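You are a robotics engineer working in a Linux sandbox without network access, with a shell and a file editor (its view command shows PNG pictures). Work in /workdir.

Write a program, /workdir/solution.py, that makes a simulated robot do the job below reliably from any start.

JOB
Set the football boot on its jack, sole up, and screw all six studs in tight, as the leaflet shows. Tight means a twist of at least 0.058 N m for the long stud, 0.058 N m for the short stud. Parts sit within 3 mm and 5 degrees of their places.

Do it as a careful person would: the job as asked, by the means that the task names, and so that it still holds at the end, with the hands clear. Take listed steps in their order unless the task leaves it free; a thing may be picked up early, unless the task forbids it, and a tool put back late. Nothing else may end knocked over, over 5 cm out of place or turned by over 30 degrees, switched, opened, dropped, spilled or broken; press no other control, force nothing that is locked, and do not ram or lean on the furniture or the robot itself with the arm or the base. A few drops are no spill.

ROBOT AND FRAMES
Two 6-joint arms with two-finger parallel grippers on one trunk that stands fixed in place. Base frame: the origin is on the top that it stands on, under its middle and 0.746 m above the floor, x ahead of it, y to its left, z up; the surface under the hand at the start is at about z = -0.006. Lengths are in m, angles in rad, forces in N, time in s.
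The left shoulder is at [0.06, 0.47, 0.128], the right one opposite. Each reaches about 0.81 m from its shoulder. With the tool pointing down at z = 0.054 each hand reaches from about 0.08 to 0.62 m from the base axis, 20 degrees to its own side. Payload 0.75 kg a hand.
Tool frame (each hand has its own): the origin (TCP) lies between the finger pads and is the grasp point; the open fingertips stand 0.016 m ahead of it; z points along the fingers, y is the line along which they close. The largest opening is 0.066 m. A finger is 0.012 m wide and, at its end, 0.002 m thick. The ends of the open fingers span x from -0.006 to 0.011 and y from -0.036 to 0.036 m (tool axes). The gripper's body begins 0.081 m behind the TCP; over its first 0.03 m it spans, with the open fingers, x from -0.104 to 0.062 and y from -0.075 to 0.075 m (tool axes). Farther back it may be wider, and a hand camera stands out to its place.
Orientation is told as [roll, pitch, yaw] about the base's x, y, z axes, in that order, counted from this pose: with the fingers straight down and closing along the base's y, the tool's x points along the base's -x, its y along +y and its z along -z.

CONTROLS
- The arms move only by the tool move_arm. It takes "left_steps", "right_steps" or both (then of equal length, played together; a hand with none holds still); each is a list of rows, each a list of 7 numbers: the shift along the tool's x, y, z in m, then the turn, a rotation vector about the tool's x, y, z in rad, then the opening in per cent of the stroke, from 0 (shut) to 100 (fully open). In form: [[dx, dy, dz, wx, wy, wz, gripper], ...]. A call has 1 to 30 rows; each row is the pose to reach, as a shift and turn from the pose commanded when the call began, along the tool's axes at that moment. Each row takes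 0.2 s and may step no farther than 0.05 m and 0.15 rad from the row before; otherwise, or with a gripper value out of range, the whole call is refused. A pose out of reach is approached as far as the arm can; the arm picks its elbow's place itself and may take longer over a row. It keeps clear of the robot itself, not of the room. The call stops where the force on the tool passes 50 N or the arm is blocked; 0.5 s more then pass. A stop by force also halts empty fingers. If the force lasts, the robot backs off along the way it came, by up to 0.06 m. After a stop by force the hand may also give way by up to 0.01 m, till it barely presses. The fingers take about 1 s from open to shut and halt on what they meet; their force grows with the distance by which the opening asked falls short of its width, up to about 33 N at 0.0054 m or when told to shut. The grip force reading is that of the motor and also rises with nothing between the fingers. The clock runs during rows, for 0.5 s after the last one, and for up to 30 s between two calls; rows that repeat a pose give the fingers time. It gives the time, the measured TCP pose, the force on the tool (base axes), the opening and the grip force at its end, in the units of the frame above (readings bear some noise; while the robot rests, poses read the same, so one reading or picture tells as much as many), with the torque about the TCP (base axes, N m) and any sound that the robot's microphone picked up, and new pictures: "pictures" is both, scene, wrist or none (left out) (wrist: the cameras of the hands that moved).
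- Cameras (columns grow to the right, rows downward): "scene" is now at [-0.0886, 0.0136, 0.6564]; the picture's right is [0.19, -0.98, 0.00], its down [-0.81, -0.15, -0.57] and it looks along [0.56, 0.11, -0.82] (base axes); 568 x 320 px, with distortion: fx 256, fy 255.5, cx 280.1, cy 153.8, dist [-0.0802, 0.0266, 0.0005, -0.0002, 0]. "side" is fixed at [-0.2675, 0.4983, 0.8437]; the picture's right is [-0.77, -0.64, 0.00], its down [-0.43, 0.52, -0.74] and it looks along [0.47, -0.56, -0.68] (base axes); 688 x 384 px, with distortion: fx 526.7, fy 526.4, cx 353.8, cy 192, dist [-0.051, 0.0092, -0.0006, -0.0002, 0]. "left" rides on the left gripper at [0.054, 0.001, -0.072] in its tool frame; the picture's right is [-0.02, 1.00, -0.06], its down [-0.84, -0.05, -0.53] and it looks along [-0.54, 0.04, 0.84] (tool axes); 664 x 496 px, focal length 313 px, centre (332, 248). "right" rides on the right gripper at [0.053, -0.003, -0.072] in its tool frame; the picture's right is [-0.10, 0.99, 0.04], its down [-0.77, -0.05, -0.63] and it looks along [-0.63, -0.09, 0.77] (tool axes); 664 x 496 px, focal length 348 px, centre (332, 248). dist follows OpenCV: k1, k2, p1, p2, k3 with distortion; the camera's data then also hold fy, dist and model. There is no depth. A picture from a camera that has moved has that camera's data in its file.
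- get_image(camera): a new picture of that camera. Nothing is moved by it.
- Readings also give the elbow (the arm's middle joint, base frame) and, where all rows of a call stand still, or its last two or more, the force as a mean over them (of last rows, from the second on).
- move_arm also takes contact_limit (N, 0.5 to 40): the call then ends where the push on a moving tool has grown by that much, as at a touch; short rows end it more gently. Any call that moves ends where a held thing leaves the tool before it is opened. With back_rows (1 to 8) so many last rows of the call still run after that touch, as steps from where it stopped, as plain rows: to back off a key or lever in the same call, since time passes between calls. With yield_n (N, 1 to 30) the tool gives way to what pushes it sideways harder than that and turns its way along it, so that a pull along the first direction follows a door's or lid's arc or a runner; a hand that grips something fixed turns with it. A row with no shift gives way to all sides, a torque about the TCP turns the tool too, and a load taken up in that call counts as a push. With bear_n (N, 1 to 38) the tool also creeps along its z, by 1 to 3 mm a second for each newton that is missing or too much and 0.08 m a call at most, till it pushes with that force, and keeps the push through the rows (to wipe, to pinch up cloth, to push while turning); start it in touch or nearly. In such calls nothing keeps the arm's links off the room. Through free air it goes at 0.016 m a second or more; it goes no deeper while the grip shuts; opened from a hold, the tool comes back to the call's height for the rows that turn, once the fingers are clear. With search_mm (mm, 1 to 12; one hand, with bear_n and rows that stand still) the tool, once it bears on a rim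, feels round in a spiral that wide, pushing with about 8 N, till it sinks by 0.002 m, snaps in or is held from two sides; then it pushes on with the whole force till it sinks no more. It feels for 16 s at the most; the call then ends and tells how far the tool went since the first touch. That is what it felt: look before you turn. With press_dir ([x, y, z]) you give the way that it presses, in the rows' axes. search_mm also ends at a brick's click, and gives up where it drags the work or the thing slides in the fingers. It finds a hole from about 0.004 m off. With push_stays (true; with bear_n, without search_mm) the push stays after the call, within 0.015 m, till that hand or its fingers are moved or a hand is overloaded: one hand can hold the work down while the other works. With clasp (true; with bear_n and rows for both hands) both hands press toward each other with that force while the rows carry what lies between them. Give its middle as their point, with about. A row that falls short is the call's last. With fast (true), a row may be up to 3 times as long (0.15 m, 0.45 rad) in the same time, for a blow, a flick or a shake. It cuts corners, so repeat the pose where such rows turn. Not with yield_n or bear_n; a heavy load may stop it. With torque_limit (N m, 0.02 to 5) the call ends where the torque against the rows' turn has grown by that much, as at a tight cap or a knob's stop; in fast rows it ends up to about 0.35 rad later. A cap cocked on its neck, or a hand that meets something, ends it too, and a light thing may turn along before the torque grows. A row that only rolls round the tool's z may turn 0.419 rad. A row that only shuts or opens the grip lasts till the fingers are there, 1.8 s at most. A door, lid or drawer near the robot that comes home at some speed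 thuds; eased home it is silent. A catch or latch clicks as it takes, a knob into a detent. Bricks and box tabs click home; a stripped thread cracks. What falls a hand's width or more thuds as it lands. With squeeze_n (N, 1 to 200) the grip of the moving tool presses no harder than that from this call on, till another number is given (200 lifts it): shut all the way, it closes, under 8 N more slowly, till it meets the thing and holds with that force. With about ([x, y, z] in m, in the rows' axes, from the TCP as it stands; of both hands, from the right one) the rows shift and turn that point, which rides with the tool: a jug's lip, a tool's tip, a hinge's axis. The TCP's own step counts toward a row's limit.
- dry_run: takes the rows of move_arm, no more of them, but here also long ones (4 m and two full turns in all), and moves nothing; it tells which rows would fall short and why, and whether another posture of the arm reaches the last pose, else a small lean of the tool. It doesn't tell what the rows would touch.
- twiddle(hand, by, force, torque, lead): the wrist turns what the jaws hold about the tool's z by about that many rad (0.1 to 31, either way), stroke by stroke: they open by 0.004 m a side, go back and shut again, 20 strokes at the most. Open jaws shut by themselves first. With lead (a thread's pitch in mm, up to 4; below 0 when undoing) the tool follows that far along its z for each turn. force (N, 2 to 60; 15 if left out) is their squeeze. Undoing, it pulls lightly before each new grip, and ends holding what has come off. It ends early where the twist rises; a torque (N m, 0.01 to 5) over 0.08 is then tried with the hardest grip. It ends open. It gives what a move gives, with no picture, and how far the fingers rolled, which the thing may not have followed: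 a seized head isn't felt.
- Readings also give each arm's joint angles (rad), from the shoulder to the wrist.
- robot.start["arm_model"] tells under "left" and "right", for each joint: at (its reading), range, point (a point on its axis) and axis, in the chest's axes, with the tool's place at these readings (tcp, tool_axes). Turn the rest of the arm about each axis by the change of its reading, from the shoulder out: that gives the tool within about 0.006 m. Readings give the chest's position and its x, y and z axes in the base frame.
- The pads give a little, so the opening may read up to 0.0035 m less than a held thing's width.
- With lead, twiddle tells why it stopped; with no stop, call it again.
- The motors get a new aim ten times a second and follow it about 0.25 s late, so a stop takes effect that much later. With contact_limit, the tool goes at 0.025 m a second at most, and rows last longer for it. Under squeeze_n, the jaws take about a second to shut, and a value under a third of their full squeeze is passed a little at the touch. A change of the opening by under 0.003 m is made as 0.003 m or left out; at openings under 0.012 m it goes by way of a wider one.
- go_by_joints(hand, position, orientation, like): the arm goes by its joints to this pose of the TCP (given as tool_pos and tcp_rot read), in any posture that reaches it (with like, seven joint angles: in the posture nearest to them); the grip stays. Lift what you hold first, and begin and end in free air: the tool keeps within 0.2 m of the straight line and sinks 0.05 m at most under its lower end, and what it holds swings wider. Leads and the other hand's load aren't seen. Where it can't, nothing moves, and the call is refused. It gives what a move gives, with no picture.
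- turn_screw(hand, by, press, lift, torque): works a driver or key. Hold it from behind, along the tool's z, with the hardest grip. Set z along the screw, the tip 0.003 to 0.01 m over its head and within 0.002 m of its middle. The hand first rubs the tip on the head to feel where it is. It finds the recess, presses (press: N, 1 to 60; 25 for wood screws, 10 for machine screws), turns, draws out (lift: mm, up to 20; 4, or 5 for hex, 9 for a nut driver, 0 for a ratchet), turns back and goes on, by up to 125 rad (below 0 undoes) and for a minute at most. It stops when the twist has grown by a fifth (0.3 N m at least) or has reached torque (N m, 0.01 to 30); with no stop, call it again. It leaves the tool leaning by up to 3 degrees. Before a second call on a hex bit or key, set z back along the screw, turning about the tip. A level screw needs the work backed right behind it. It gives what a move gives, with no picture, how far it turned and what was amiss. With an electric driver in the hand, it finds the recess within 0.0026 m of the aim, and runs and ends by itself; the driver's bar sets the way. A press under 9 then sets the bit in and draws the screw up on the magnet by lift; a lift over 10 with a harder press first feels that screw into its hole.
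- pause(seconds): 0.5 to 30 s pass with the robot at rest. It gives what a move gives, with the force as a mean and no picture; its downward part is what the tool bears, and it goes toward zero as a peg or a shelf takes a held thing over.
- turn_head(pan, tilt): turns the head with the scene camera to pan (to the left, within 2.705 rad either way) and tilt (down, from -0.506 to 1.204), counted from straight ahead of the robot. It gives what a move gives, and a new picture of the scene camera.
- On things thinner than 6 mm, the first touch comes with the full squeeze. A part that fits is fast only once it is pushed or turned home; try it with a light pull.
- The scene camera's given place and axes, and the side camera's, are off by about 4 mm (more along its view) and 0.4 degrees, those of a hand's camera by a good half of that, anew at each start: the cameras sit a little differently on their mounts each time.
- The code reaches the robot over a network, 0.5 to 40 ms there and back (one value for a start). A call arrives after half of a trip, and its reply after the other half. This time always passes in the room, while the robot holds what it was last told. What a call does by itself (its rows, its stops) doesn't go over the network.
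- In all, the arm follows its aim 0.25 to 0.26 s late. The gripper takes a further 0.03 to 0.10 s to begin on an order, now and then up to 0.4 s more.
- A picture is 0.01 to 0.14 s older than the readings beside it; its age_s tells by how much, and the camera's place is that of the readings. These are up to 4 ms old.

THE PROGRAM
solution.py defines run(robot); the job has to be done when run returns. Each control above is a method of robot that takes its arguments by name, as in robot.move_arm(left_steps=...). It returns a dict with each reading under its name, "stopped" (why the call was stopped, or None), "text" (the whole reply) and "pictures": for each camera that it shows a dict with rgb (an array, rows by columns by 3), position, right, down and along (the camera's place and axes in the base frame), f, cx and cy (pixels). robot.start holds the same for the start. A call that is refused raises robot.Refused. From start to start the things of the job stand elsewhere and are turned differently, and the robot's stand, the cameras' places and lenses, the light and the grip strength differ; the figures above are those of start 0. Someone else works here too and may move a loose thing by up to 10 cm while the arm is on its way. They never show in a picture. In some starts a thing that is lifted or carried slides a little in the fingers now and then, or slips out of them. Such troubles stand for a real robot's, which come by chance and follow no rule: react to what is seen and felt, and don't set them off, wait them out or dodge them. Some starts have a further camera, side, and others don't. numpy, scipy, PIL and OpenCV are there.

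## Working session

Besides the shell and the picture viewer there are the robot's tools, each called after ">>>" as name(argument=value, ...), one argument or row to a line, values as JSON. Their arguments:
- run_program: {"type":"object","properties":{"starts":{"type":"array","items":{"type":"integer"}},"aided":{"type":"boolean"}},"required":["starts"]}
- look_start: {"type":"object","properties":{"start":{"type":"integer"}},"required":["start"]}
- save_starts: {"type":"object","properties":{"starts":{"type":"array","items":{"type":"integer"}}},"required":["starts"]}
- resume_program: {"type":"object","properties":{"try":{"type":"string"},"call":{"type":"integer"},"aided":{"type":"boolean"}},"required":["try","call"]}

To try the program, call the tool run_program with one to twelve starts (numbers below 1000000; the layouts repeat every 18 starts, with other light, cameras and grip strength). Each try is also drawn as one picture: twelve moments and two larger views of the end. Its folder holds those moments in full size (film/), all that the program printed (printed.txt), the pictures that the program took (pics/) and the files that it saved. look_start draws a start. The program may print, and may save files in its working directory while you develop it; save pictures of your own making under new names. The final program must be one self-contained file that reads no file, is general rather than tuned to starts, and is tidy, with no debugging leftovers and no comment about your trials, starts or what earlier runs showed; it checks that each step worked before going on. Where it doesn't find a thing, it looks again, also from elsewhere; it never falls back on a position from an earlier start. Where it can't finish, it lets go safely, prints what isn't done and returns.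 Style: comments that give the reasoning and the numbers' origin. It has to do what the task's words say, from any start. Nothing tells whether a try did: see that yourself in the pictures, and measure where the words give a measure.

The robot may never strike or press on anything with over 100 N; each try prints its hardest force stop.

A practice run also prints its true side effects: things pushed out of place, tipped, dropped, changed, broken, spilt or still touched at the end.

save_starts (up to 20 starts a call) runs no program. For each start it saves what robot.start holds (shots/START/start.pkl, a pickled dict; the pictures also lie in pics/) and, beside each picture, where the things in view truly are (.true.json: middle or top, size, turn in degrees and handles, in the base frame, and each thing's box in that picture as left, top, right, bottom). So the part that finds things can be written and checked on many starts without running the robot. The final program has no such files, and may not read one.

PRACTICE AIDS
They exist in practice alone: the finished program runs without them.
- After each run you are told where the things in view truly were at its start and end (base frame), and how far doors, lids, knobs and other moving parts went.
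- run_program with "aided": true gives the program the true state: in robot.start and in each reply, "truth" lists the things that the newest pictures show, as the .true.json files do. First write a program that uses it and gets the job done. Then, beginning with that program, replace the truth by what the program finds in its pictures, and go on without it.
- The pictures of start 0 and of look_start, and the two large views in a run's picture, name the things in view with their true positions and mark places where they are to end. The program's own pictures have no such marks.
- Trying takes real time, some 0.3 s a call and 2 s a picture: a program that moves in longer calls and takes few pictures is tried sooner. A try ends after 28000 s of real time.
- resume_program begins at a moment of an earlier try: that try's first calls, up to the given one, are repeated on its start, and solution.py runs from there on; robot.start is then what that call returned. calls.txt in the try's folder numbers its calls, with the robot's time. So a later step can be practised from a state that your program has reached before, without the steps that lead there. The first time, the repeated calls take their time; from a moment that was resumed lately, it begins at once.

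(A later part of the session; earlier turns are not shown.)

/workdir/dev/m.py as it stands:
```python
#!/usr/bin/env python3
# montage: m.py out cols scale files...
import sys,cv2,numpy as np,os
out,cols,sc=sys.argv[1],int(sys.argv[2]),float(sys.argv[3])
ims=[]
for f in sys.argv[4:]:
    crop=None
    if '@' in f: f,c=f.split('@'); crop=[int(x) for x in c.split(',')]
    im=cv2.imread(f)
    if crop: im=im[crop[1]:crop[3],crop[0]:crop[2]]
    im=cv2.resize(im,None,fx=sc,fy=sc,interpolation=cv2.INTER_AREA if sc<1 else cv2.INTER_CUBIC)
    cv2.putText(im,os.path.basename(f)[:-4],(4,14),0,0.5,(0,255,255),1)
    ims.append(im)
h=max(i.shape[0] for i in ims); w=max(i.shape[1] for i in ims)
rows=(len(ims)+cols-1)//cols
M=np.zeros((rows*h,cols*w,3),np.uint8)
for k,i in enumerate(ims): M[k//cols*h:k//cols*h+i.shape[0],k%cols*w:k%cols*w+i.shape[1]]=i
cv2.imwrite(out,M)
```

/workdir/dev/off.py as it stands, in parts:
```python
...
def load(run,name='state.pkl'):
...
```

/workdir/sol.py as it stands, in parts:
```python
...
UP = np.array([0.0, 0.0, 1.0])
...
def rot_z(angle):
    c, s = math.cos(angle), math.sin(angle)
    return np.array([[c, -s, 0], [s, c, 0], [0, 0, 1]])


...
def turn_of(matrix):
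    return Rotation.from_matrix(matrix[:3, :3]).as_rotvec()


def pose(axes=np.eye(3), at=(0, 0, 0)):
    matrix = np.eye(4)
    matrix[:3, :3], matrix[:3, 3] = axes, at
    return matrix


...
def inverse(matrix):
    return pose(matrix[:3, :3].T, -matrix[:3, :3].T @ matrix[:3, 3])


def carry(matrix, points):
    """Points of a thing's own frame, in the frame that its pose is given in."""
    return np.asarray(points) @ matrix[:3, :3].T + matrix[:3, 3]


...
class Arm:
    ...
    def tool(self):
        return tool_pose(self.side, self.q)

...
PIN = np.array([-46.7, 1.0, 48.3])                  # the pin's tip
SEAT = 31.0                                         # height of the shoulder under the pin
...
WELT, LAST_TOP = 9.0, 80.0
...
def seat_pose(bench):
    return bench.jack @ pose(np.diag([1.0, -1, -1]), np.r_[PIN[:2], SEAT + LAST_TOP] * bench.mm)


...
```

```bash
cd /workdir && sed -n 1,35p src/80_mount.py; sed -n 124,286p src/80_mount.py; awk '$1>150 && $1<330' runs/035_start59/log.txt | cut -c1-200 | head -60
```

```text
# ------------------------------------------------------- mounting the boot
# No wrist can turn the boot right over above the table. So one hand lifts it by its last and
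# holds it sideways, and the other takes it by the waist from the sole's side and sets it down.

def seat_pose(bench):
    return bench.jack @ pose(np.diag([1.0, -1, -1]), np.r_[PIN[:2], SEAT + LAST_TOP] * bench.mm)


def boot_grips(x, z, depth, tilts, mm):
    """Tool poses in the boot's frame that close across it, with the fingertips `depth` beyond
    the point x, z; each comes with its lean from the square grip."""
    return [(abs(math.sin(tilt)), pose(rot_y(tilt) @ rot_z(flip), np.array([x, 0, z]) * mm)
             @ shift((depth * mm - 0.016) * UP)) for tilt in tilts for flip in (0, math.pi)]


def last_grips(mm):
    return boot_grips(22, LAST_TOP - 2, 12, math.pi + np.array([0, -0.25, 0.25]), mm)


def waist_grips(mm):
    """As near the boot's balance point as its width allows, so that it does not pivot."""
    return boot_grips(32, 5, 16, np.arange(-0.75, 0.1, 0.15), mm)


def instep_grips(mm):
    """From sole to instep, as near the boot's middle as the opening allows."""
    return [(abs(lean), pose(axes_from(side * rot_z(lean)[:, 1], [way, 0, 0]), np.array([72, 3, 27]) * mm)
             @ shift((10 * mm - 0.016) * UP))
            for side, way, lean in itertools.product((1, -1), (1, -1), np.linspace(-0.6, 0.6, 7))]


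def backed(tool, by):
    return tool @ shift(-by * UP)




def seating_grip(shop):
    """The squarest grip on the waist with which the right hand reaches the jack."""
    seat, solids = seat_pose(shop.bench), Solids(shop.bench.solids())
    choice = cheapest((3 * lean + shop.right.effort(
        [seat @ grip, raised(seat @ grip, 0.05), backed(seat @ grip, 0.06)], solids,
        padded(hand_balls(OPEN), 0.05)), grip) for lean, grip in waist_grips(shop.bench.mm))
    if choice is None:
        raise Trouble("the jack is out of reach")
    return choice[0]


def meeting_place(shop, take):
    """A pose for the boot, on its side and as low as can be, that suits both arms."""
    giver, taker = shop.arms
    solids, hand = Solids(shop.things()), hand_balls(OPEN) + [0, 0, 0, 0.025]
    laden = np.vstack([hand, giver.load + [0, 0, 0, 0.03]])
    choices = []
    for _ in range(4000):
        way = rot_z(RANDOM.uniform(0, math.pi))[:, 0]
        boot = pose(axes_from(way, np.cross(RANDOM.choice([-1, 1]) * UP, way)),
                    RANDOM.uniform([0.1, -0.1, 0.1], [0.35, 0.25, 0.3]))
        tool = giver.placing(boot)
        cost = 8 * boot[2, 3] + taker.effort([boot @ take, backed(boot @ take, 0.08)], solids, hand)
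        if cost < math.inf:
            choices.append((cost + giver.effort([tool, backed(tool, 0.05)], solids, laden), boot))
    choice = cheapest(choices)
    if choice is None:
        raise Trouble("the hands have no room to pass the boot")
    return choice[0]


def take_boot(shop, boot):
    """Grip the boot, which is at this pose, by its waist with the right hand."""
    arm, mm, take = shop.right, shop.bench.mm, seating_grip(shop)
    if shop.left.held is None:
        shop.left.park()
    arm.travel(backed(boot @ take, 0.06), OPEN)
    expected = boot
    boot, fit = track_sole(shop.picture(arm), boot, mm, None)
    note("nearer", fit, (inverse(expected) @ boot)[:3, 3] * 1e3)
    if fit < 0.25:
        raise Trouble("the sole is no longer where it was seen")
    arm.settle(backed(boot @ take, 0.045), within=1.5 * MM, along=5 * MM)
    arm.line(boot @ take, 0.01)
    arm.settle(boot @ take, within=2 * MM, along=3 * MM)
    if not 0.046 < arm.grip(0) < 0.06:
        arm.grip(OPEN)
        arm.line(backed(arm.tool, 0.06))
        raise Trouble("the fingers did not close on the boot's waist")
    arm.hold(inverse(arm.tool) @ boot, boot_balls(mm))
    shop.boot = None


def pass_boot(shop):
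    (giver, taker), mm = shop.arms, shop.bench.mm
    giver.travel(giver.placing(meeting_place(shop, seating_grip(shop))))
    expected = giver.tool @ giver.held
    view = shop.look_at(taker, carry(expected, SOCKETS * mm), (0.16, 0.24), 0.7, expected[:3, 2])
    boot = find_sole(view, expected, mm, 0.03)
    if boot is None:
        raise Trouble("the sole of the lifted boot is not to be seen")
    note("passing", (inverse(expected) @ boot)[:3, 3] * 1e3, turn_of(inverse(expected) @ boot))
    giver.hold(inverse(giver.tool) @ boot, boot_balls(mm))
    take_boot(shop, boot)
    giver.grip(OPEN)
    giver.line(backed(giver.tool, 0.05))


def see_held_boot(shop, arm):
    """Follow the boot in the fingers; gives where the last's hole is in the tool frame."""
    held, fit = fit_held_sole(shop.picture(arm), arm.held, shop.bench.mm)
    note("held", fit, (held @ inverse(arm.held))[:3, 3] * 1e3, turn_of(held @ inverse(arm.held)))
    if fit > 0.2:       # half of the sole is out of the picture, so a good fit is 0.3 to 0.4
        arm.hold(held, boot_balls(shop.bench.mm))
    return carry(arm.held, LAST_TOP * shop.bench.mm * UP)


def seat_boot(shop):
    """Get the last's hole onto the pin, which is too close a fit to be hit by sight.

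    With its toe in the cradle and its last on top of the pin, the boot slopes by 0.17 rad.
    As it is drawn back from there under a light push, weaving a little, the pin's rim dips into
    the hole and guides it down.
    """
    arm, jack, mm = shop.right, shop.bench.jack, shop.bench.mm
    seat, pads = seat_pose(shop.bench), np.array([0.003, 0, 0.013])
    sloping = jack @ pose(rot_y(0.17) @ np.diag([1.0, -1, -1]), PIN * mm) @ shift(-LAST_TOP * mm * UP)
    axes = (sloping @ seating_grip(shop))[:3, :3]

    def holding(boot, offset):
        # The hand keeps its lean: if the boot has pivoted between the pads, the jack rights it.
        return pose(axes, carry(arm.placing(boot), pads) + jack[:3, :3] @ offset * MM) @ shift(-pads)

    shop.left.park()
    see_held_boot(shop, arm)
    arm.travel(holding(sloping, 40 * UP))
    for aside in (0, 0, 3, -3):
        see_held_boot(shop, arm)
        arm.line(holding(sloping, [4, aside, 10]), 0.006)
        hole = see_held_boot(shop, arm)
        arm.settle(holding(sloping, [4, aside, 4]), hole)
        back = (holding(seat, 0 * UP) - arm.tool)[:3, 3] @ jack[:3, 0]
        weave = [2.5 * MM, 0, -2.5 * MM, 0] * 3 + [0] * 8
        path = [joints_for(arm.side, shift(jack[:3, :2] @ offset) @ arm.tool)
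                for offset in zip(np.linspace(0, back, len(weave)), weave)]
        # The rows' axes are those of the tool as it is read.
        arm.follow([arm.q] * 5 + path + path[-1:] * 4, free=False, bear_n=5,
                   press_dir=[float(part) for part in -arm.as_read[2, :3]])
        off = carry(inverse(seat) @ arm.tool, see_held_boot(shop, arm)) - LAST_TOP * mm * UP
        note("searched", off * 1e3, arm)
        if -off[2] < (PIN[2] - SEAT) * mm / 3 and length(off[:2]) < 0.008:
            shop.boot = seat
            arm.grip(OPEN)
            arm.line(backed(arm.tool, 0.06), 0.01)
            return
        arm.line(raised(arm.tool, max(0.015, 0.035 + off[2])), 0.006)
    raise Trouble("the boot does not go onto the pin")


def check_seat(shop):
    """Look for the sole over the jack; gives the boot's pose if it is there, seated or not."""
    mm, seat = shop.bench.mm, seat_pose(shop.bench)
    arm = shop.nearest_arm(seat[:3, 3])
    view = shop.look_at(arm, carry(seat, (SOCKETS - UP) * mm), (0.17, 0.25), 0.5)
    hiding = Solids(shop.things(boot=False))
    # Studs hide the sockets, which alone tell a tilt; the outline then has to fit a level sole.
    boot, fit = max((track_sole(view, guess, mm, hiding)
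                     for guess in (seat, find_sole(view, seat, mm, 0.03)) if guess is not None),
                    key=itemgetter(1))
    off = inverse(seat) @ boot
    note("seated", view.no, fit, off[:3, 3] * 1e3, turn_of(off))
    # Anywhere but down on the pin, the boot is off by far more than the camera errs.
    shop.seated = fit > 0.35 and length(off[:3, 3]) < 0.006 and length(turn_of(off)) < 0.07
    return boot if fit > 0.35 else None


def mount_boot(shop):
    """Go on from wherever the boot is: on the table, in either hand or askew on the jack."""
    for arm in shop.arms:
        if arm.held is not None and abs(arm.held[1, 2]) > 0.7:      # by the instep
            stand_boot_up(shop, arm)
    if shop.left.held is None and shop.right.held is None:
        on_table = shop.boot is not None and shop.boot[2, 2] > -0.7
        boot = None if on_table else check_seat(shop)
        if boot is None:
            shop.boot = shop.boot if on_table else None
            lift_boot(shop)
        else:
            shop.boot = boot
            if shop.seated:
                return
            take_boot(shop, boot)
    if shop.right.held is None:
        pass_boot(shop)
    seat_boot(shop)
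    boot = check_seat(shop)
    if not shop.seated:
        raise Trouble("the boot does not sit on its jack")
    shop.boot = pose(axes_from(-UP, boot[:3, 0]), boot[:3, 3])


 151  333 held 0.426 [ 0.38 -0.05 -0.13] [ 0. -0.  0.]
 153  340 held 0.424 [-0.35 -0.27 -0.02] [ 0.    0.01 -0.  ]
 160  356 held 0.432 [-0.71  0.34  1.13] [ 0.01  0.19 -0.  ]
 160  356 searched [15.68  0.58 -9.57] w55.3 g32 F[-3.9 -3.   4.7] T[-0.16  0.    0.13]  sag[0. 0. 0. 0. 0. 0.]
 162  363 held 0.429 [ 0.53  0.03 -0.13] [-0.   -0.06 -0.  ]
 164  369 held 0.428 [-0.5   0.3   0.06] [ 0.01  0.04 -0.  ]
 171  385 held 0.420 [-0.34 -0.58  1.1 ] [-0.02  0.12 -0.01]
 171  385 searched [22.68 -2.93 -5.9 ] w55.1 g31 F[ -6.1 -10.8   5. ] T[0.07 0.04 0.09]  sag[0. 0. 0. 0. 0. 0.]
 173  393 held 0.420 [-0.31  0.21 -0.48] [-0. -0. -0.]
 175  400 held 0.424 [-0.1  -0.13  0.41] [ 0.  0. -0.]
 182  416 held 0.396 [0.45 0.22 0.46] [-0.01  0.08 -0.01]
 182  416 searched [27.62  5.23 -4.18] w54.9 g31 F[ -5.3 -16.6   5.2] T[0.19 0.1  0.09]  sag[0. 0. 0. 0. 0. 0.]
 183  420 TROUBLE the boot does not go onto the pin
 185  425 held 0.402 [ 0.3   0.15 -0.29] [ 0.   -0.01 -0.  ]
 187  432 held 0.396 [-0.11 -0.02  0.14] [-0. -0.  0.]
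 189  439 held 0.401 [-0.21  0.05  0.07] [ 0.  0. -0.]
 193  456 held 0.391 [ 0.54 -0.34 -0.14] [-0.01  0.02 -0.  ]
 193  456 searched [27.54 -2.84 -4.21] w54.5 g30 F[ -5.8 -19.7   4.5] T[0.06 0.16 0.23]  sag[0. 0. 0. 0. 0. 0.]
 195  463 held 0.388 [0.15 0.45 0.07] [-0.  0.  0.]
 197  470 held 0.383 [-0.25 -0.26 -0.02] [ 0. -0. -0.]
 203  487 held 0.386 [ 0.48  0.16 -0.48] [-0.    0.01  0.01]
 203  487 searched [28.66 -4.19 -3.73] w54.4 g30 F[ -6.6 -20.6   5. ] T[0.01 0.19 0.16]  sag[0. 0. 0. 0. 0. 0.]
 205  494 held 0.384 [ 0.07 -0.22  0.32] [0. 0. 0.]
 207  501 held 0.379 [-0.16 -0.09 -0.02] [-0. -0. -0.]
 212  518 held 0.388 [ 0.51  0.14 -0.15] [-0. -0.  0.]
 212  518 searched [27.91 -4.48 -3.95] w54.2 g29 F[ -5.8 -19.5   5. ] T[0.14 0.22 0.16]  sag[0. 0. 0. 0. 0. 0.]
 214  525 held 0.386 [0.19 0.28 0.3 ] [ 0. -0.  0.]
 216  531 held 0.384 [-0.19 -0.47 -0.33] [ 0.  0. -0.]
 220  546 held 0.390 [0.38 0.54 0.09] [ 0.   -0.02  0.  ]
 220  546 searched [27.78  7.94 -4.69] w54.2 g29 F[ -7.4 -21.4   5.8] T[0.1  0.26 0.21]  sag[0. 0. 0. 0. 0. 0.]
 221  550 TROUBLE the boot does not go onto the pin
 223  554 held 0.388 [ 0.1  -0.29  0.18] [ 0. -0. -0.]
 225  561 held 0.382 [-0.03  0.17 -0.36] [-0.  0.  0.]
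 227  568 held 0.387 [ 0.23 -0.41 -0.09] [-0. -0. -0.]
 233  586 held 0.378 [-0.32  0.35  0.18] [-0.    0.03  0.  ]
 233  586 searched [28.94 -2.7  -3.46] w54.2 g28 F[ -6.5 -19.5   5.2] T[-0.08  0.06  0.09]  sag[0. 0. 0. 0. 0. 0.]
 235  594 held 0.375 [ 0.18 -0.09 -0.14] [ 0. -0.  0.]
 237  601 held 0.374 [ 0.13 -0.19 -0.03] [-0.  0. -0.]
 244  620 held 0.376 [ 0.03  0.03 -0.05] [0.   0.01 0.  ]
 244  620 searched [29.26 -5.95 -3.2 ] w54.0 g28 F[ -6.1 -17.9   5.3] T[-0.04  0.13  0.01]  sag[0. 0. 0. 0. 0. 0.]
 246  629 held 0.372 [-0.26  0.13 -0.16] [-0.  0. -0.]
 248  637 held 0.363 [0.24 0.17 0.18] [ 0. -0. -0.]
 253  654 held 0.366 [-0.08 -0.28 -0.15] [ 0.    0.01 -0.  ]
 253  654 searched [29.73 -7.   -2.74] w54.0 g27 F[ -7.1 -17.6   6.9] T[ 0.09 -0.14 -0.18]  sag[0. 0. 0. 0. 0. 0.]
 255  662 held 0.364 [0.09 0.22 0.02] [0. 0. 0.]
 257  669 held 0.375 [ 0.34 -0.33 -0.17] [ 0.   -0.03 -0.  ]
 263  688 held 0.364 [-0.12  0.41  0.17] [ 0.    0.04 -0.  ]
 263  688 searched [30.7   2.65 -2.64] w53.8 g28 F[ -7.  -17.7   5.1] T[0.08 0.17 0.1 ]  sag[0. 0. 0. 0. 0. 0.]
 264  693 TROUBLE the boot does not go onto the pin
 266  697 held 0.360 [-0.27 -0.25 -0.24] [-0. -0. -0.]
 268  708 held 0.356 [0.33 0.08 0.26] [0. 0. 0.]
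 270  716 held 0.357 [ 0.12 -0.05 -0.3 ] [-0.   -0.01 -0.  ]
 277  737 held 0.358 [-0.06 -0.13 -0.21] [-0.  0.  0.]
 277  737 searched [30.19 -3.7  -2.85] w53.8 g27 F[ -3.6 -15.3   5.9] T[-0.38  0.29  0.26]  sag[0. 0. 0. 0. 0. 0.]
 279  745 held 0.354 [-0.2   0.15  0.22] [0. 0. 0.]
 281  752 held 0.357 [ 0.23 -0.14 -0.31] [ 0. -0. -0.]
 287  771 held 0.359 [-0.06  0.21  0.05] [0.   0.01 0.  ]
 287  771 searched [30.17 -6.73 -2.85] w53.8 g28 F[ -7.7 -20.9   6.1] T[ 0.14  0.06 -0.16]  sag[0. 0. 0. 0. 0. 0.]
 289  779 held 0.360 [ 0.43  0.15 -0.23] [-0. -0.  0.]
 291  786 held 0.360 [-0.01 -0.25  0.2 ] [-0. -0. -0.]
```

```bash
cd /workdir; awk '$1>118 && $1<151' runs/035_start59/log.txt | cut -c1-160; echo; awk '$1>100 && $1<330' runs/035_start73/log.txt | grep -B1 -E "searched|seated|nearer" | grep -v "^--" | cut -c1-130 | (head -12; echo ...; tail -5); grep -h -B1 searched runs/035_start{62,64,70,71,72,74,75,76,78,79}/log.txt | grep -v "^--" | cut -c1-120; ls runs/035_start59/film; grep -E "^ *(14[0-9]|15[0-9]) " runs/035_start59/calls.txt | cut -c1-100 | head -3
```

```text
 120  223 grasped w26.1 g33 F[-1.3  0.2  0.7] T[-0.06  0.08  0.09]  sag[  3.  -6.  -3. -12.   3.   4.]
 125  246 passing [-1.9  -0.87  2.09] [0.   0.03 0.  ]
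 128  257 nearer 0.653 [-0.98  0.74  0.24]
 137  276 held 0.405 [-0.07  0.18 -0.29] [-0.    0.01  0.  ]
 140  296 held 0.444 [0.08 0.22 0.03] [ 0.  0. -0.]
 142  307 held 0.443 [-0.07 -0.02 -0.17] [0.   0.01 0.  ]
 149  324 held 0.427 [-1.26 -0.15  1.39] [-0.01  0.12 -0.01]
 149  324 searched [ -0.42   0.8  -18.14] w55.3 g32 F[ -5.1 -10.    4.6] T[-0.07  0.19  0.06]  sag[0. 0. 0. 0. 0. 0.]

 121  289 held 0.419 [-0.44  0.25  0.18] [-0.    0.03  0.  ]
 121  289 searched [-12.47  -1.16 -19.85] w49.3 g28 F[ -8.9 -13.3   5.5] T[ 0.06 -0.12 -0.04]  sag[0. 0. 0. 0. 0. 0.]
 130  326 held 0.421 [0.01 0.13 0.06] [-0.    0.01  0.  ]
 130  326 searched [-11.15  -2.62 -19.63] w49.3 g27 F[-6.3 -8.9  5.3] T[-0.09  0.12 -0.12]  sag[0. 0. 0. 0. 0. 0.]
 141  368 held 0.415 [-0.31 -0.09  0.2 ] [ 0.    0.01 -0.  ]
 141  368 searched [-12.21  -3.65 -19.82] w49.3 g28 F[ -9.9 -12.5   5.2] T[ 0.13  0.06 -0.32]  sag[0. 0. 0. 0. 0. 0.]
 151  402 held 0.419 [0.27 0.18 0.02] [ 0.    0.01 -0.  ]
 151  402 searched [-10.02   0.58 -19.31] w49.3 g27 F[ -8.8 -13.5   5.6] T[ 0.09 -0.09 -0.19]  sag[0. 0. 0. 0. 0. 0.]
 162  444 held 0.414 [-0.16  0.45  0.23] [0. 0. 0.]
 162  444 searched [-14.6   -3.24 -20.27] w49.3 g28 F[ -7.5 -12.8   4.4] T[ 0.09  0.   -0.15]  sag[0. 0. 0. 0. 0. 0.]
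 171  474 held 0.421 [-0.16  0.11 -0.15] [-0.    0.01  0.  ]
 171  474 searched [-10.92  -2.78 -19.42] w49.3 g28 F[ -8.9 -14.1   5. ] T[ 0.12  0.02 -0.19]  sag[0. 0. 0. 0. 0. 0.]
...
 152  342 held 0.480 [-2.16  0.07  1.24] [-0.01  0.18 -0.01]
 152  342 searched [ 0.47  0.51 -1.52] w53.0 g32 F[ -7.6 -15.4   3.5] T[0.16 0.25 0.2 ]  sag[0. 0. 0. 0. 0. 0.]
 147  352 held 0.416 [-1.61  0.21  2.02] [ 0.    0.2  -0.02]
 147  352 searched [-0.42 -2.52 -2.35] w54.5 g33 F[ -5.1 -12.5   4.9] T[0.08 0.32 0.19]  sag[0. 0. 0. 0. 0. 0.]
 133  295 held 0.424 [0.31 0.43 1.07] [-0.01  0.19 -0.03]
 133  295 searched [-1.03  1.12 -2.65] w51.5 g32 F[ -7.9 -15.    4. ] T[0.07 0.13 0.04]  sag[0. 0. 0. 0. 0. 0.]
 136  293 held 0.442 [-2.23 -0.16  1.57] [0.   0.19 0.  ]
 136  293 searched [-1.16 -0.64 -1.54] w55.1 g33 F[ -4.8 -13.5   5. ] T[ 0.07 -0.07  0.12]  sag[0. 0. 0. 0. 0. 0.]
 116  258 held 0.447 [-1.74 -0.19  1.69] [-0.01  0.19 -0.  ]
 116  258 searched [-0.79  1.14 -1.14] w54.7 g32 F[ -6.  -14.    2.1] T[0.25 0.29 0.22]  sag[0. 0. 0. 0. 0. 0.]
 141  341 held 0.446 [-2.22  0.11  1.5 ] [ 0.    0.18 -0.  ]
 141  341 searched [-0.2  -0.56 -1.02] w54.0 g33 F[ -6.5 -15.9   5.3] T[ 0.19 -0.08  0.03]  sag[0. 0. 0. 0. 0. 0.]
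 249  503 held 0.439 [-2.62 -0.13  4.84] [-0.02  0.19 -0.  ]
 249  503 searched [-1.57 -0.78  0.43] w53.5 g33 F[ -5.4 -10.2   4.4] T[0.13 0.   0.1 ]  sag[0. 0. 0. 0. 0. 0.]
 120  282 held 0.446 [-1.14 -0.12  1.37] [ 0.    0.18 -0.01]
 120  282 searched [ 1.06 -0.64 -2.55] w55.8 g32 F[ -4.3 -12.4   1.9] T[0.08 0.14 0.1 ]  sag[0. 0. 0. 0. 0. 0.]
 155  338 held 0.438 [-2.02  0.17  1.79] [ 0.   0.2 -0. ]
 155  338 searched [-1.4  -0.5  -0.11] w50.8 g29 F[ -6.7 -16.3   5.4] T[ 0.07 -0.11 -0.23]  sag[0. 0. 0. 0. 0. 0.]
 144  341 held 0.413 [-0.26  0.07  0.31] [-0.01  0.07 -0.02]
 144  341 searched [ -0.86  -2.4  -17.64] w50.7 g32 F[ -9.5 -21.1   3.7] T[-0.28  0.27  0.25]  sag[0. 0. 0. 0. 0. 0.]
 155  377 held 0.367 [-0.05  0.24  1.35] [-0.    0.14 -0.03]
 155  377 searched [-0.33 -1.07 -2.31] w50.7 g31 F[ -7.9 -13.8   2.5] T[0.12 0.15 0.07]  sag[0. 0. 0. 0. 0. 0.]
00_0s.png
01_32s.png
02_90s.png
03_130s.png
04_172s.png
05_238s.png
06_306s.png
07_434s.png
08_546s.png
09_679s.png
10_936s.png
11_1026s.png
140 321.4 s get_image
141 325.3 s move_arm
142 325.3 s get_image
```

View /workdir/runs/035_start59/film.png

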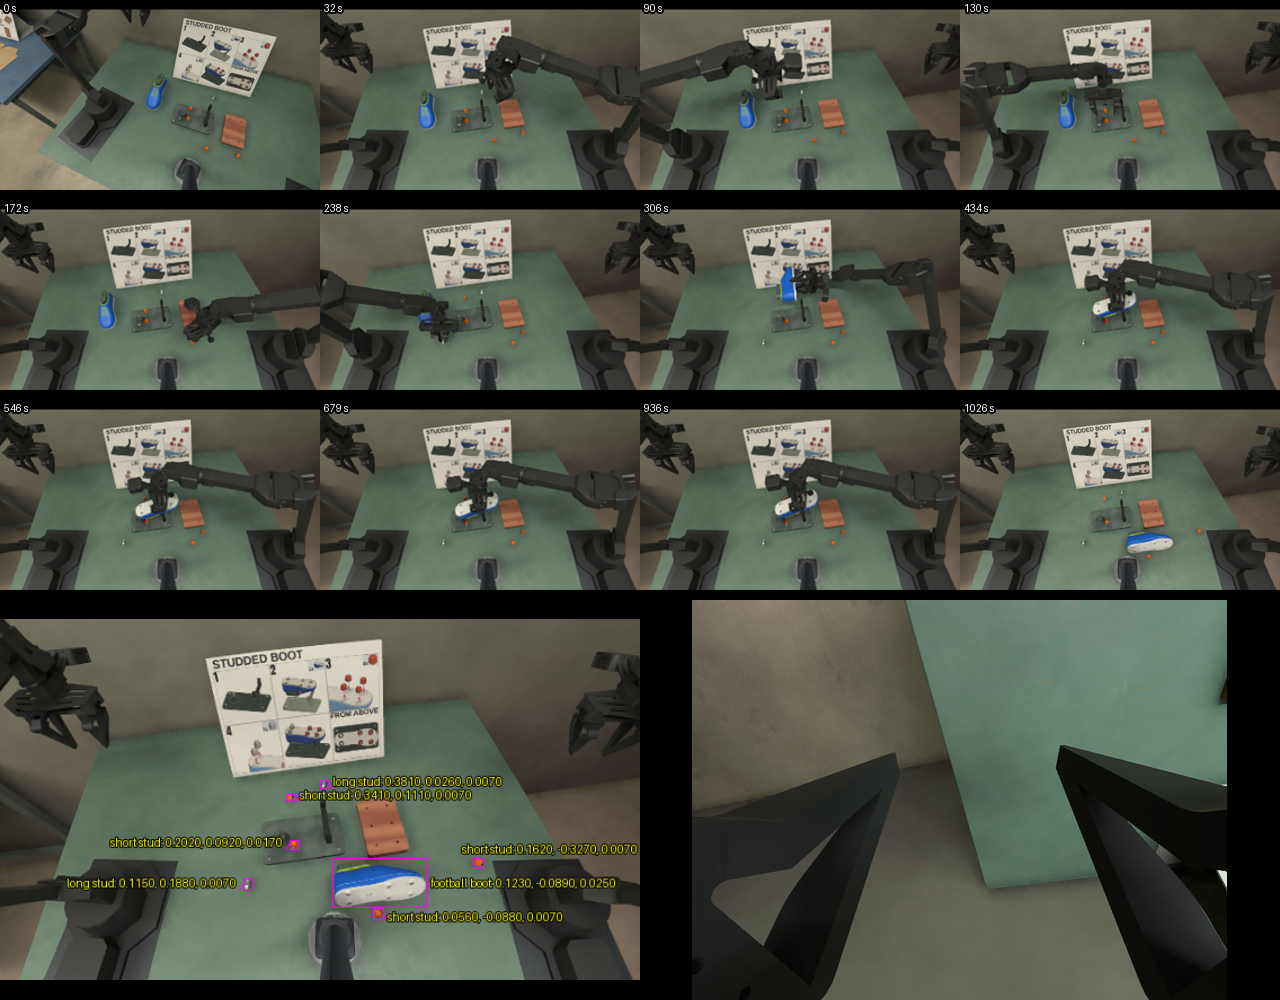

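```bash
cd /workdir && grep -E "searched|seated|nearer|passing" runs/035_start73/log.txt | cut -c1-75; grep -h -A1 seated runs/035_start7[0-2]/log.txt | grep seated | cut -c1-90; cat dev/e22.py | head -60; grep checkpoint runs/035_start{59,73}/log.txt | head -5
```

```text
  97  223 passing [ 0.07 -0.19  0.91] [-0.01  0.    0.01]
  99  227 nearer 0.545 [-0.69 -0.18 -0.16]
 121  289 searched [-12.47  -1.16 -19.85] w49.3 g28 F[ -8.9 -13.3   5.5] T[
 130  326 searched [-11.15  -2.62 -19.63] w49.3 g27 F[-6.3 -8.9  5.3] T[-0.
 141  368 searched [-12.21  -3.65 -19.82] w49.3 g28 F[ -9.9 -12.5   5.2] T[
 151  402 searched [-10.02   0.58 -19.31] w49.3 g27 F[ -8.8 -13.5   5.6] T[
 162  444 searched [-14.6   -3.24 -20.27] w49.3 g28 F[ -7.5 -12.8   4.4] T[
 171  474 searched [-10.92  -2.78 -19.42] w49.3 g28 F[ -8.9 -14.1   5. ] T[
 182  510 searched [-14.31  -4.97 -20.3 ] w49.3 g27 F[-10.8 -12.8   4.9] T[
 192  542 searched [ -3.47   0.23 -17.09] w49.3 g28 F[-12.1 -20.6   6.5] T[
 204  585 searched [ -3.11  -0.84 -16.5 ] w49.3 g28 F[-12.6 -23.8   4.5] T[
 215  617 searched [-14.46  -3.64 -20.05] w49.3 g27 F[ -8.4 -13.    5.9] T[
 226  649 searched [ -3.23  -0.45 -16.47] w49.3 g28 F[-15.7 -23.2   5.8] T[
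 237  682 searched [-12.09  -3.67 -19.53] w49.3 g28 F[-5.4 -8.4  5.7] T[-0.
 247  721 searched [ -3.19  -0.83 -16.72] w49.3 g27 F[-13.4 -24.5   5.7] T[
 258  755 searched [ -2.89  -1.06 -16.6 ] w49.3 g28 F[-13.8 -26.4   6.3] T[
 269  789 searched [ -2.69  -0.58 -15.88] w49.3 g27 F[-15.9 -26.    6.7] T[
 278  821 searched [ -2.59  -0.88 -15.94] w49.3 g27 F[-11.4 -23.4   6.5] T[
 291  863 searched [ -2.49  -0.87 -15.95] w49.7 g27 F[-12.1 -24.8   9.9] T[
 302  899 searched [ -2.5   -0.77 -15.82] w49.7 g28 F[-10.8 -22.1   7.1] T[
 313  934 searched [-1.11 -0.55 -0.92] w49.7 g28 F[-12.1 -19.    5. ] T[-0.
 318  944 seated 91 0.714 [0.28 1.14 0.81] [ 0.01 -0.   -0.02]
1035 1813 seated 140 0.750 [0.22 0.94 0.94] [0.   0.   0.02]
 138  306 seated 35 0.733 [-0.06 -0.09  0.37] [ 0.    0.   -0.02]
 854 1232 seated 87 0.794 [-0.53  0.76  0.26] [0.   0.   0.02]
 140  299 seated 35 0.687 [-1.22 -0.78 -0.69] [ 0.    0.   -0.01]
 896 1268 seated 92 0.675 [-0.02 -0.77  0.88] [0.   0.   0.03]
 120  265 seated 33 0.737 [-0.04  0.18 -0.96] [-0.01 -0.01 -0.  ]
 880 1230 seated 84 0.722 [-0.16 -0.43 -0.12] [0.   0.   0.02]
def waist_grips(mm):
    return boot_grips(32, 5, 16, np.arange(-0.75, 0.1, 0.15), mm)
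PADS=np.array([0.003,0,0.013])
def perch_pose(bench):
    return bench.jack @ pose(rot_y(0.17) @ np.diag([1.0, -1, -1]), PIN * bench.mm) @ shift(-LAST_TOP*bench.mm*UP)
def seat_boot(shop):
    arm, mm, seat, perch = shop.right, shop.bench.mm, seat_pose(shop.bench), perch_pose(shop.bench)
    axes=(perch@seating_grip(shop))[:3,:3]
    def lean(boot): return pose(axes, carry(arm.placing(boot), PADS)) @ shift(-PADS)
    def off():
        hole=see_held_boot(shop,arm); b=inverse(seat)@arm.tool@arm.held
        return (carry(inverse(seat) @ arm.tool, hole) - LAST_TOP * mm * UP)*1e3, turn_of(b), tboot()
    shop.left.park(); note('taken',arm,axes[:,2])
    see_held_boot(shop, arm)
    arm.travel(lean(raised(perch, 0.06)))
    ex,ey=seat[:3,0],seat[:3,1]
    for method,dy in (('B',0),('C',0),('A',0),('B',2),('C',-2),('A',2)):
        see_held_boot(shop, arm)
        if length(turn_of(inverse(lean(perch))@arm.placing(perch)))>0.05:
            p=shift(0.008*ex)@perch
            arm.line(lean(raised(p,0.014)),0.006); arm.settle(lean(raised(p,0.01)),PADS,tries=1)
            arm.send([arm.command]*10,bear_n=5,press_dir=[float(x) for x in -arm.as_read[2,:3]])
            note('repivot',*off()); arm.line(raised(arm.tool,0.02),0.006); see_held_boot(shop, arm)
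        p=shift((0 if method=='A' else 0.004)*ex+dy*MM*ey)@perch
        arm.line(lean(raised(p,0.01)),0.006)
        hole=see_held_boot(shop, arm)
        miss=arm.settle(lean(raised(p,0.004)),hole)
        down=[float(x) for x in -arm.as_read[2,:3]]
        if method=='A':
            arm.send([arm.command] * 5, bear_n=5, search_mm=5, press_dir=down); say([l for l in arm.reply['text'].split('\n') if 'sank' in l or 'search' in l or 'spiral' in l]); note('A mid',*off())
        t=arm.tool; way=(lean(seat)-t)[:3,3]@ex
        zig=0.0025*(method=='C')
        tools=[t]*5+[shift(way*k/20*ex+zig*math.sin(k*math.pi/2)*(k<13)*ey)@t for k in range(1,21)]
        arm.follow([joints_for('right',x) for x in tools+tools[-1:]*4],free=False,bear_n=5,press_dir=down)
        note('RESULT',method,dy,*off(),miss@seat[:3,:3]*1e3,arm)
        arm.line(raised(arm.tool,0.035),0.006)
    raise ValueError('end')
def run(robot):
    w=Workshop(Spy(robot))
    try:
        keep_trying(w, Workshop.get_bearings, tries=3); keep_trying(w,mount_boot,tries=2)
    except Exception: say(traceback.format_exc()[-200:])
    dump(w)
runs/035_start59/log.txt:  49  124 checkpoint 49 surveyed
runs/035_start59/log.txt: 113  212 checkpoint 113 cleared
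runs/035_start73/log.txt:  51  133 checkpoint 51 surveyed
runs/035_start73/log.txt:  85  192 checkpoint 85 cleared
runs/035_start73/log.txt: 318  944 checkpoint 318 next stud
```

```bash
cd /workdir/dev && cat > t59.py <<'EOF'
from off import *
for run,lo,hi in (('035_start59',136,184),('035_start73',108,132)):
    w,V,S=load(run); mm=w.bench.mm; seat=seat_pose(w.bench); print(run,mm,PIN,SEAT)
    for v in V:
        if lo<v.call<hi and v.held is not None:
            t=[t for t in v.truth if 'boot' in t['name']][0]
            held=V[v.no+1].held; b=inverse(seat)@v.tool@held
            print(v.call,'hole',(carry(b,LAST_TOP*mm*UP)-LAST_TOP*mm*UP)*1e3,'turn',turn_of(b),'mid',carry(b,np.array([47.3,5.5,40])*mm)*1e3,'truth',carry(inverse(seat),t['centre'])*1e3,t['tilt'],'hand',turn_of(inverse(seat)@v.tool@pose(rot_z(0)))[:3], 'pads',carry(inverse(held),[.003,0,.013])*1e3)
EOF
python3 t59.py; cd ..; python3 dev/m.py dev/v.png 2 2 runs/035_start59/film/07_434s.png@200,120,440,280 runs/035_start59/film/09_679s.png@200,120,440,280; python3 -c "
import cv2; print(cv2.imread('runs/035_start59/film/07_434s.png').shape)"
```

```text
035_start59 0.0010144827822950145 [-46.7   1.   48.3] 31.0
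137 hole [-19.96 -69.43 -97.79] turn [ 1.24 -1.2  -1.2 ] mid [  21.48 -116.7   -11.34] truth [  24.3  -112.34  -11.57] 91 hand [ 1.16 -1.31 -1.31] pads [33.82  0.83 19.33]
140 hole [  4.83   2.9  -45.75] turn [-0.   -0.14 -0.01] mid [58.03  7.79  1.86] truth [60.02 11.47  2.43] 8 hand [-0.01 -0.29 -0.01] pads [33.73  0.65 19.3 ]
142 hole [  2.4    2.74 -27.75] turn [ 0.   -0.16 -0.01] mid [56.34  8.04 21.11] truth [57.9  12.15 22.43] 9 hand [-0.   -0.32 -0.  ] pads [33.7   0.67 19.48]
149 hole [ -0.42   0.8  -18.14] turn [-0.   -0.05 -0.02] mid [49.79  5.29 25.08] truth [52.27  9.27 26.43] 3 hand [ 0.   -0.33 -0.01] pads [33.74  0.7  18.49]
151 hole [  6.3   -1.67 -21.92] turn [-0.01 -0.03 -0.01] mid [55.51  3.14 20.05] truth [57.66  7.06 21.43] 2 hand [-0.  -0.3  0. ] pads [33.38  0.75 18.51]
153 hole [  6.55  -1.14 -20.45] turn [-0.   -0.04 -0.02] mid [56.31  3.67 22.22] truth [58.65  7.21 23.43] 3 hand [ 0.   -0.33 -0.  ] pads [33.55  1.03 18.62]
160 hole [15.68  0.58 -9.57] turn [ 0.    0.16 -0.02] mid [56.62  5.48 23.84] truth [58.35  9.19 25.43] 9 hand [ 0.   -0.32 -0.  ] pads [32.15  0.75 17.55]
162 hole [ 21.14   1.93 -22.11] turn [-0.02  0.15 -0.01] mid [62.74  6.31 11.81] truth [64.28 10.09 13.43] 8 hand [-0.01 -0.27  0.01] pads [32.38  0.66 17.63]
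164 hole [ 21.09  -0.42 -13.56] turn [ 0.    0.15 -0.02] mid [62.78  4.33 20.49] truth [64.58  8.12 21.43] 8 hand [-0.   -0.32 -0.  ] pads [32.31  0.46 17.68]
171 hole [22.68 -2.93 -5.9 ] turn [-0.01  0.27 -0.03] mid [58.45  1.07 23.44] truth [59.94  5.38 24.43] 15 hand [ 0.   -0.32  0.  ] pads [31.62  0.84 16.48]
173 hole [ 30.42  -6.17 -18.2 ] turn [-0.02  0.29 -0.02] mid [64.65 -2.2  10.11] truth [66.63  1.35 11.43] 17 hand [-0.   -0.29  0.01] pads [31.68  0.63 17.06]
175 hole [ 31.93  -3.34 -10.6 ] turn [-0.01  0.27 -0.02] mid [67.44  0.98 18.59] truth [69.14  4.77 20.43] 15 hand [ 0.   -0.31  0.01] pads [31.94  0.78 16.77]
182 hole [27.62  5.23 -4.18] turn [-0.    0.34 -0.05] mid [59.65  8.8  22.74] truth [61.85 12.76 24.43] 19 hand [ 0.01 -0.33 -0.  ] pads [30.86  0.48 15.69]
035_start73 0.0009418410743244642 [-46.7   1.   48.3] 31.0
110 hole [   1.08  173.6  -123.95] turn [-1.49 -0.56  0.56] mid [ 59.39 174.41 -54.05] truth [ 62.54 181.24 -53.65] 90 hand [-1.43 -0.78  0.79] pads [29.32  0.84 18.35]
112 hole [  4.53   2.6  -41.06] turn [-0.01 -0.2  -0.01] mid [55.83  6.71  6.32] truth [60.25 12.19  6.35] 12 hand [-0.01 -0.44 -0.  ] pads [24.73  0.26 13.96]
114 hole [  2.29  -0.12 -27.09] turn [ 0.   -0.22 -0.01] mid [54.09  4.71 21.34] truth [58.28 10.15 21.35] 13 hand [ 0.   -0.46  0.  ] pads [24.8   0.62 13.74]
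121 hole [-12.47  -1.16 -19.85] turn [ 0.02 -0.21 -0.01] mid [39.12  4.14 28.27] truth [43.28  9.91 28.35] 12 hand [ 0.02 -0.48 -0.  ] pads [24.88  0.36 13.67]
123 hole [ -9.77  -1.16 -23.98] turn [ 0.01 -0.2  -0.01] mid [41.27  4.02 23.1 ] truth [45.28  9.95 23.35] 11 hand [ 0.01 -0.46  0.  ] pads [24.57  0.55 14.05]
125 hole [ -2.56   5.4  -20.59] turn [-0.01 -0.2  -0.02] mid [48.71  9.48 26.74] truth [53.2  15.07 27.35] 12 hand [-0.01 -0.47 -0.01] pads [24.81  0.64 14.03]
130 hole [-11.15  -2.62 -19.63] turn [ 0.01 -0.2   0.01] mid [39.86  3.27 27.53] truth [44.3   8.93 28.35] 11 hand [ 0.02 -0.48  0.01] pads [24.67  0.51 13.97]
(400, 640, 3)
```

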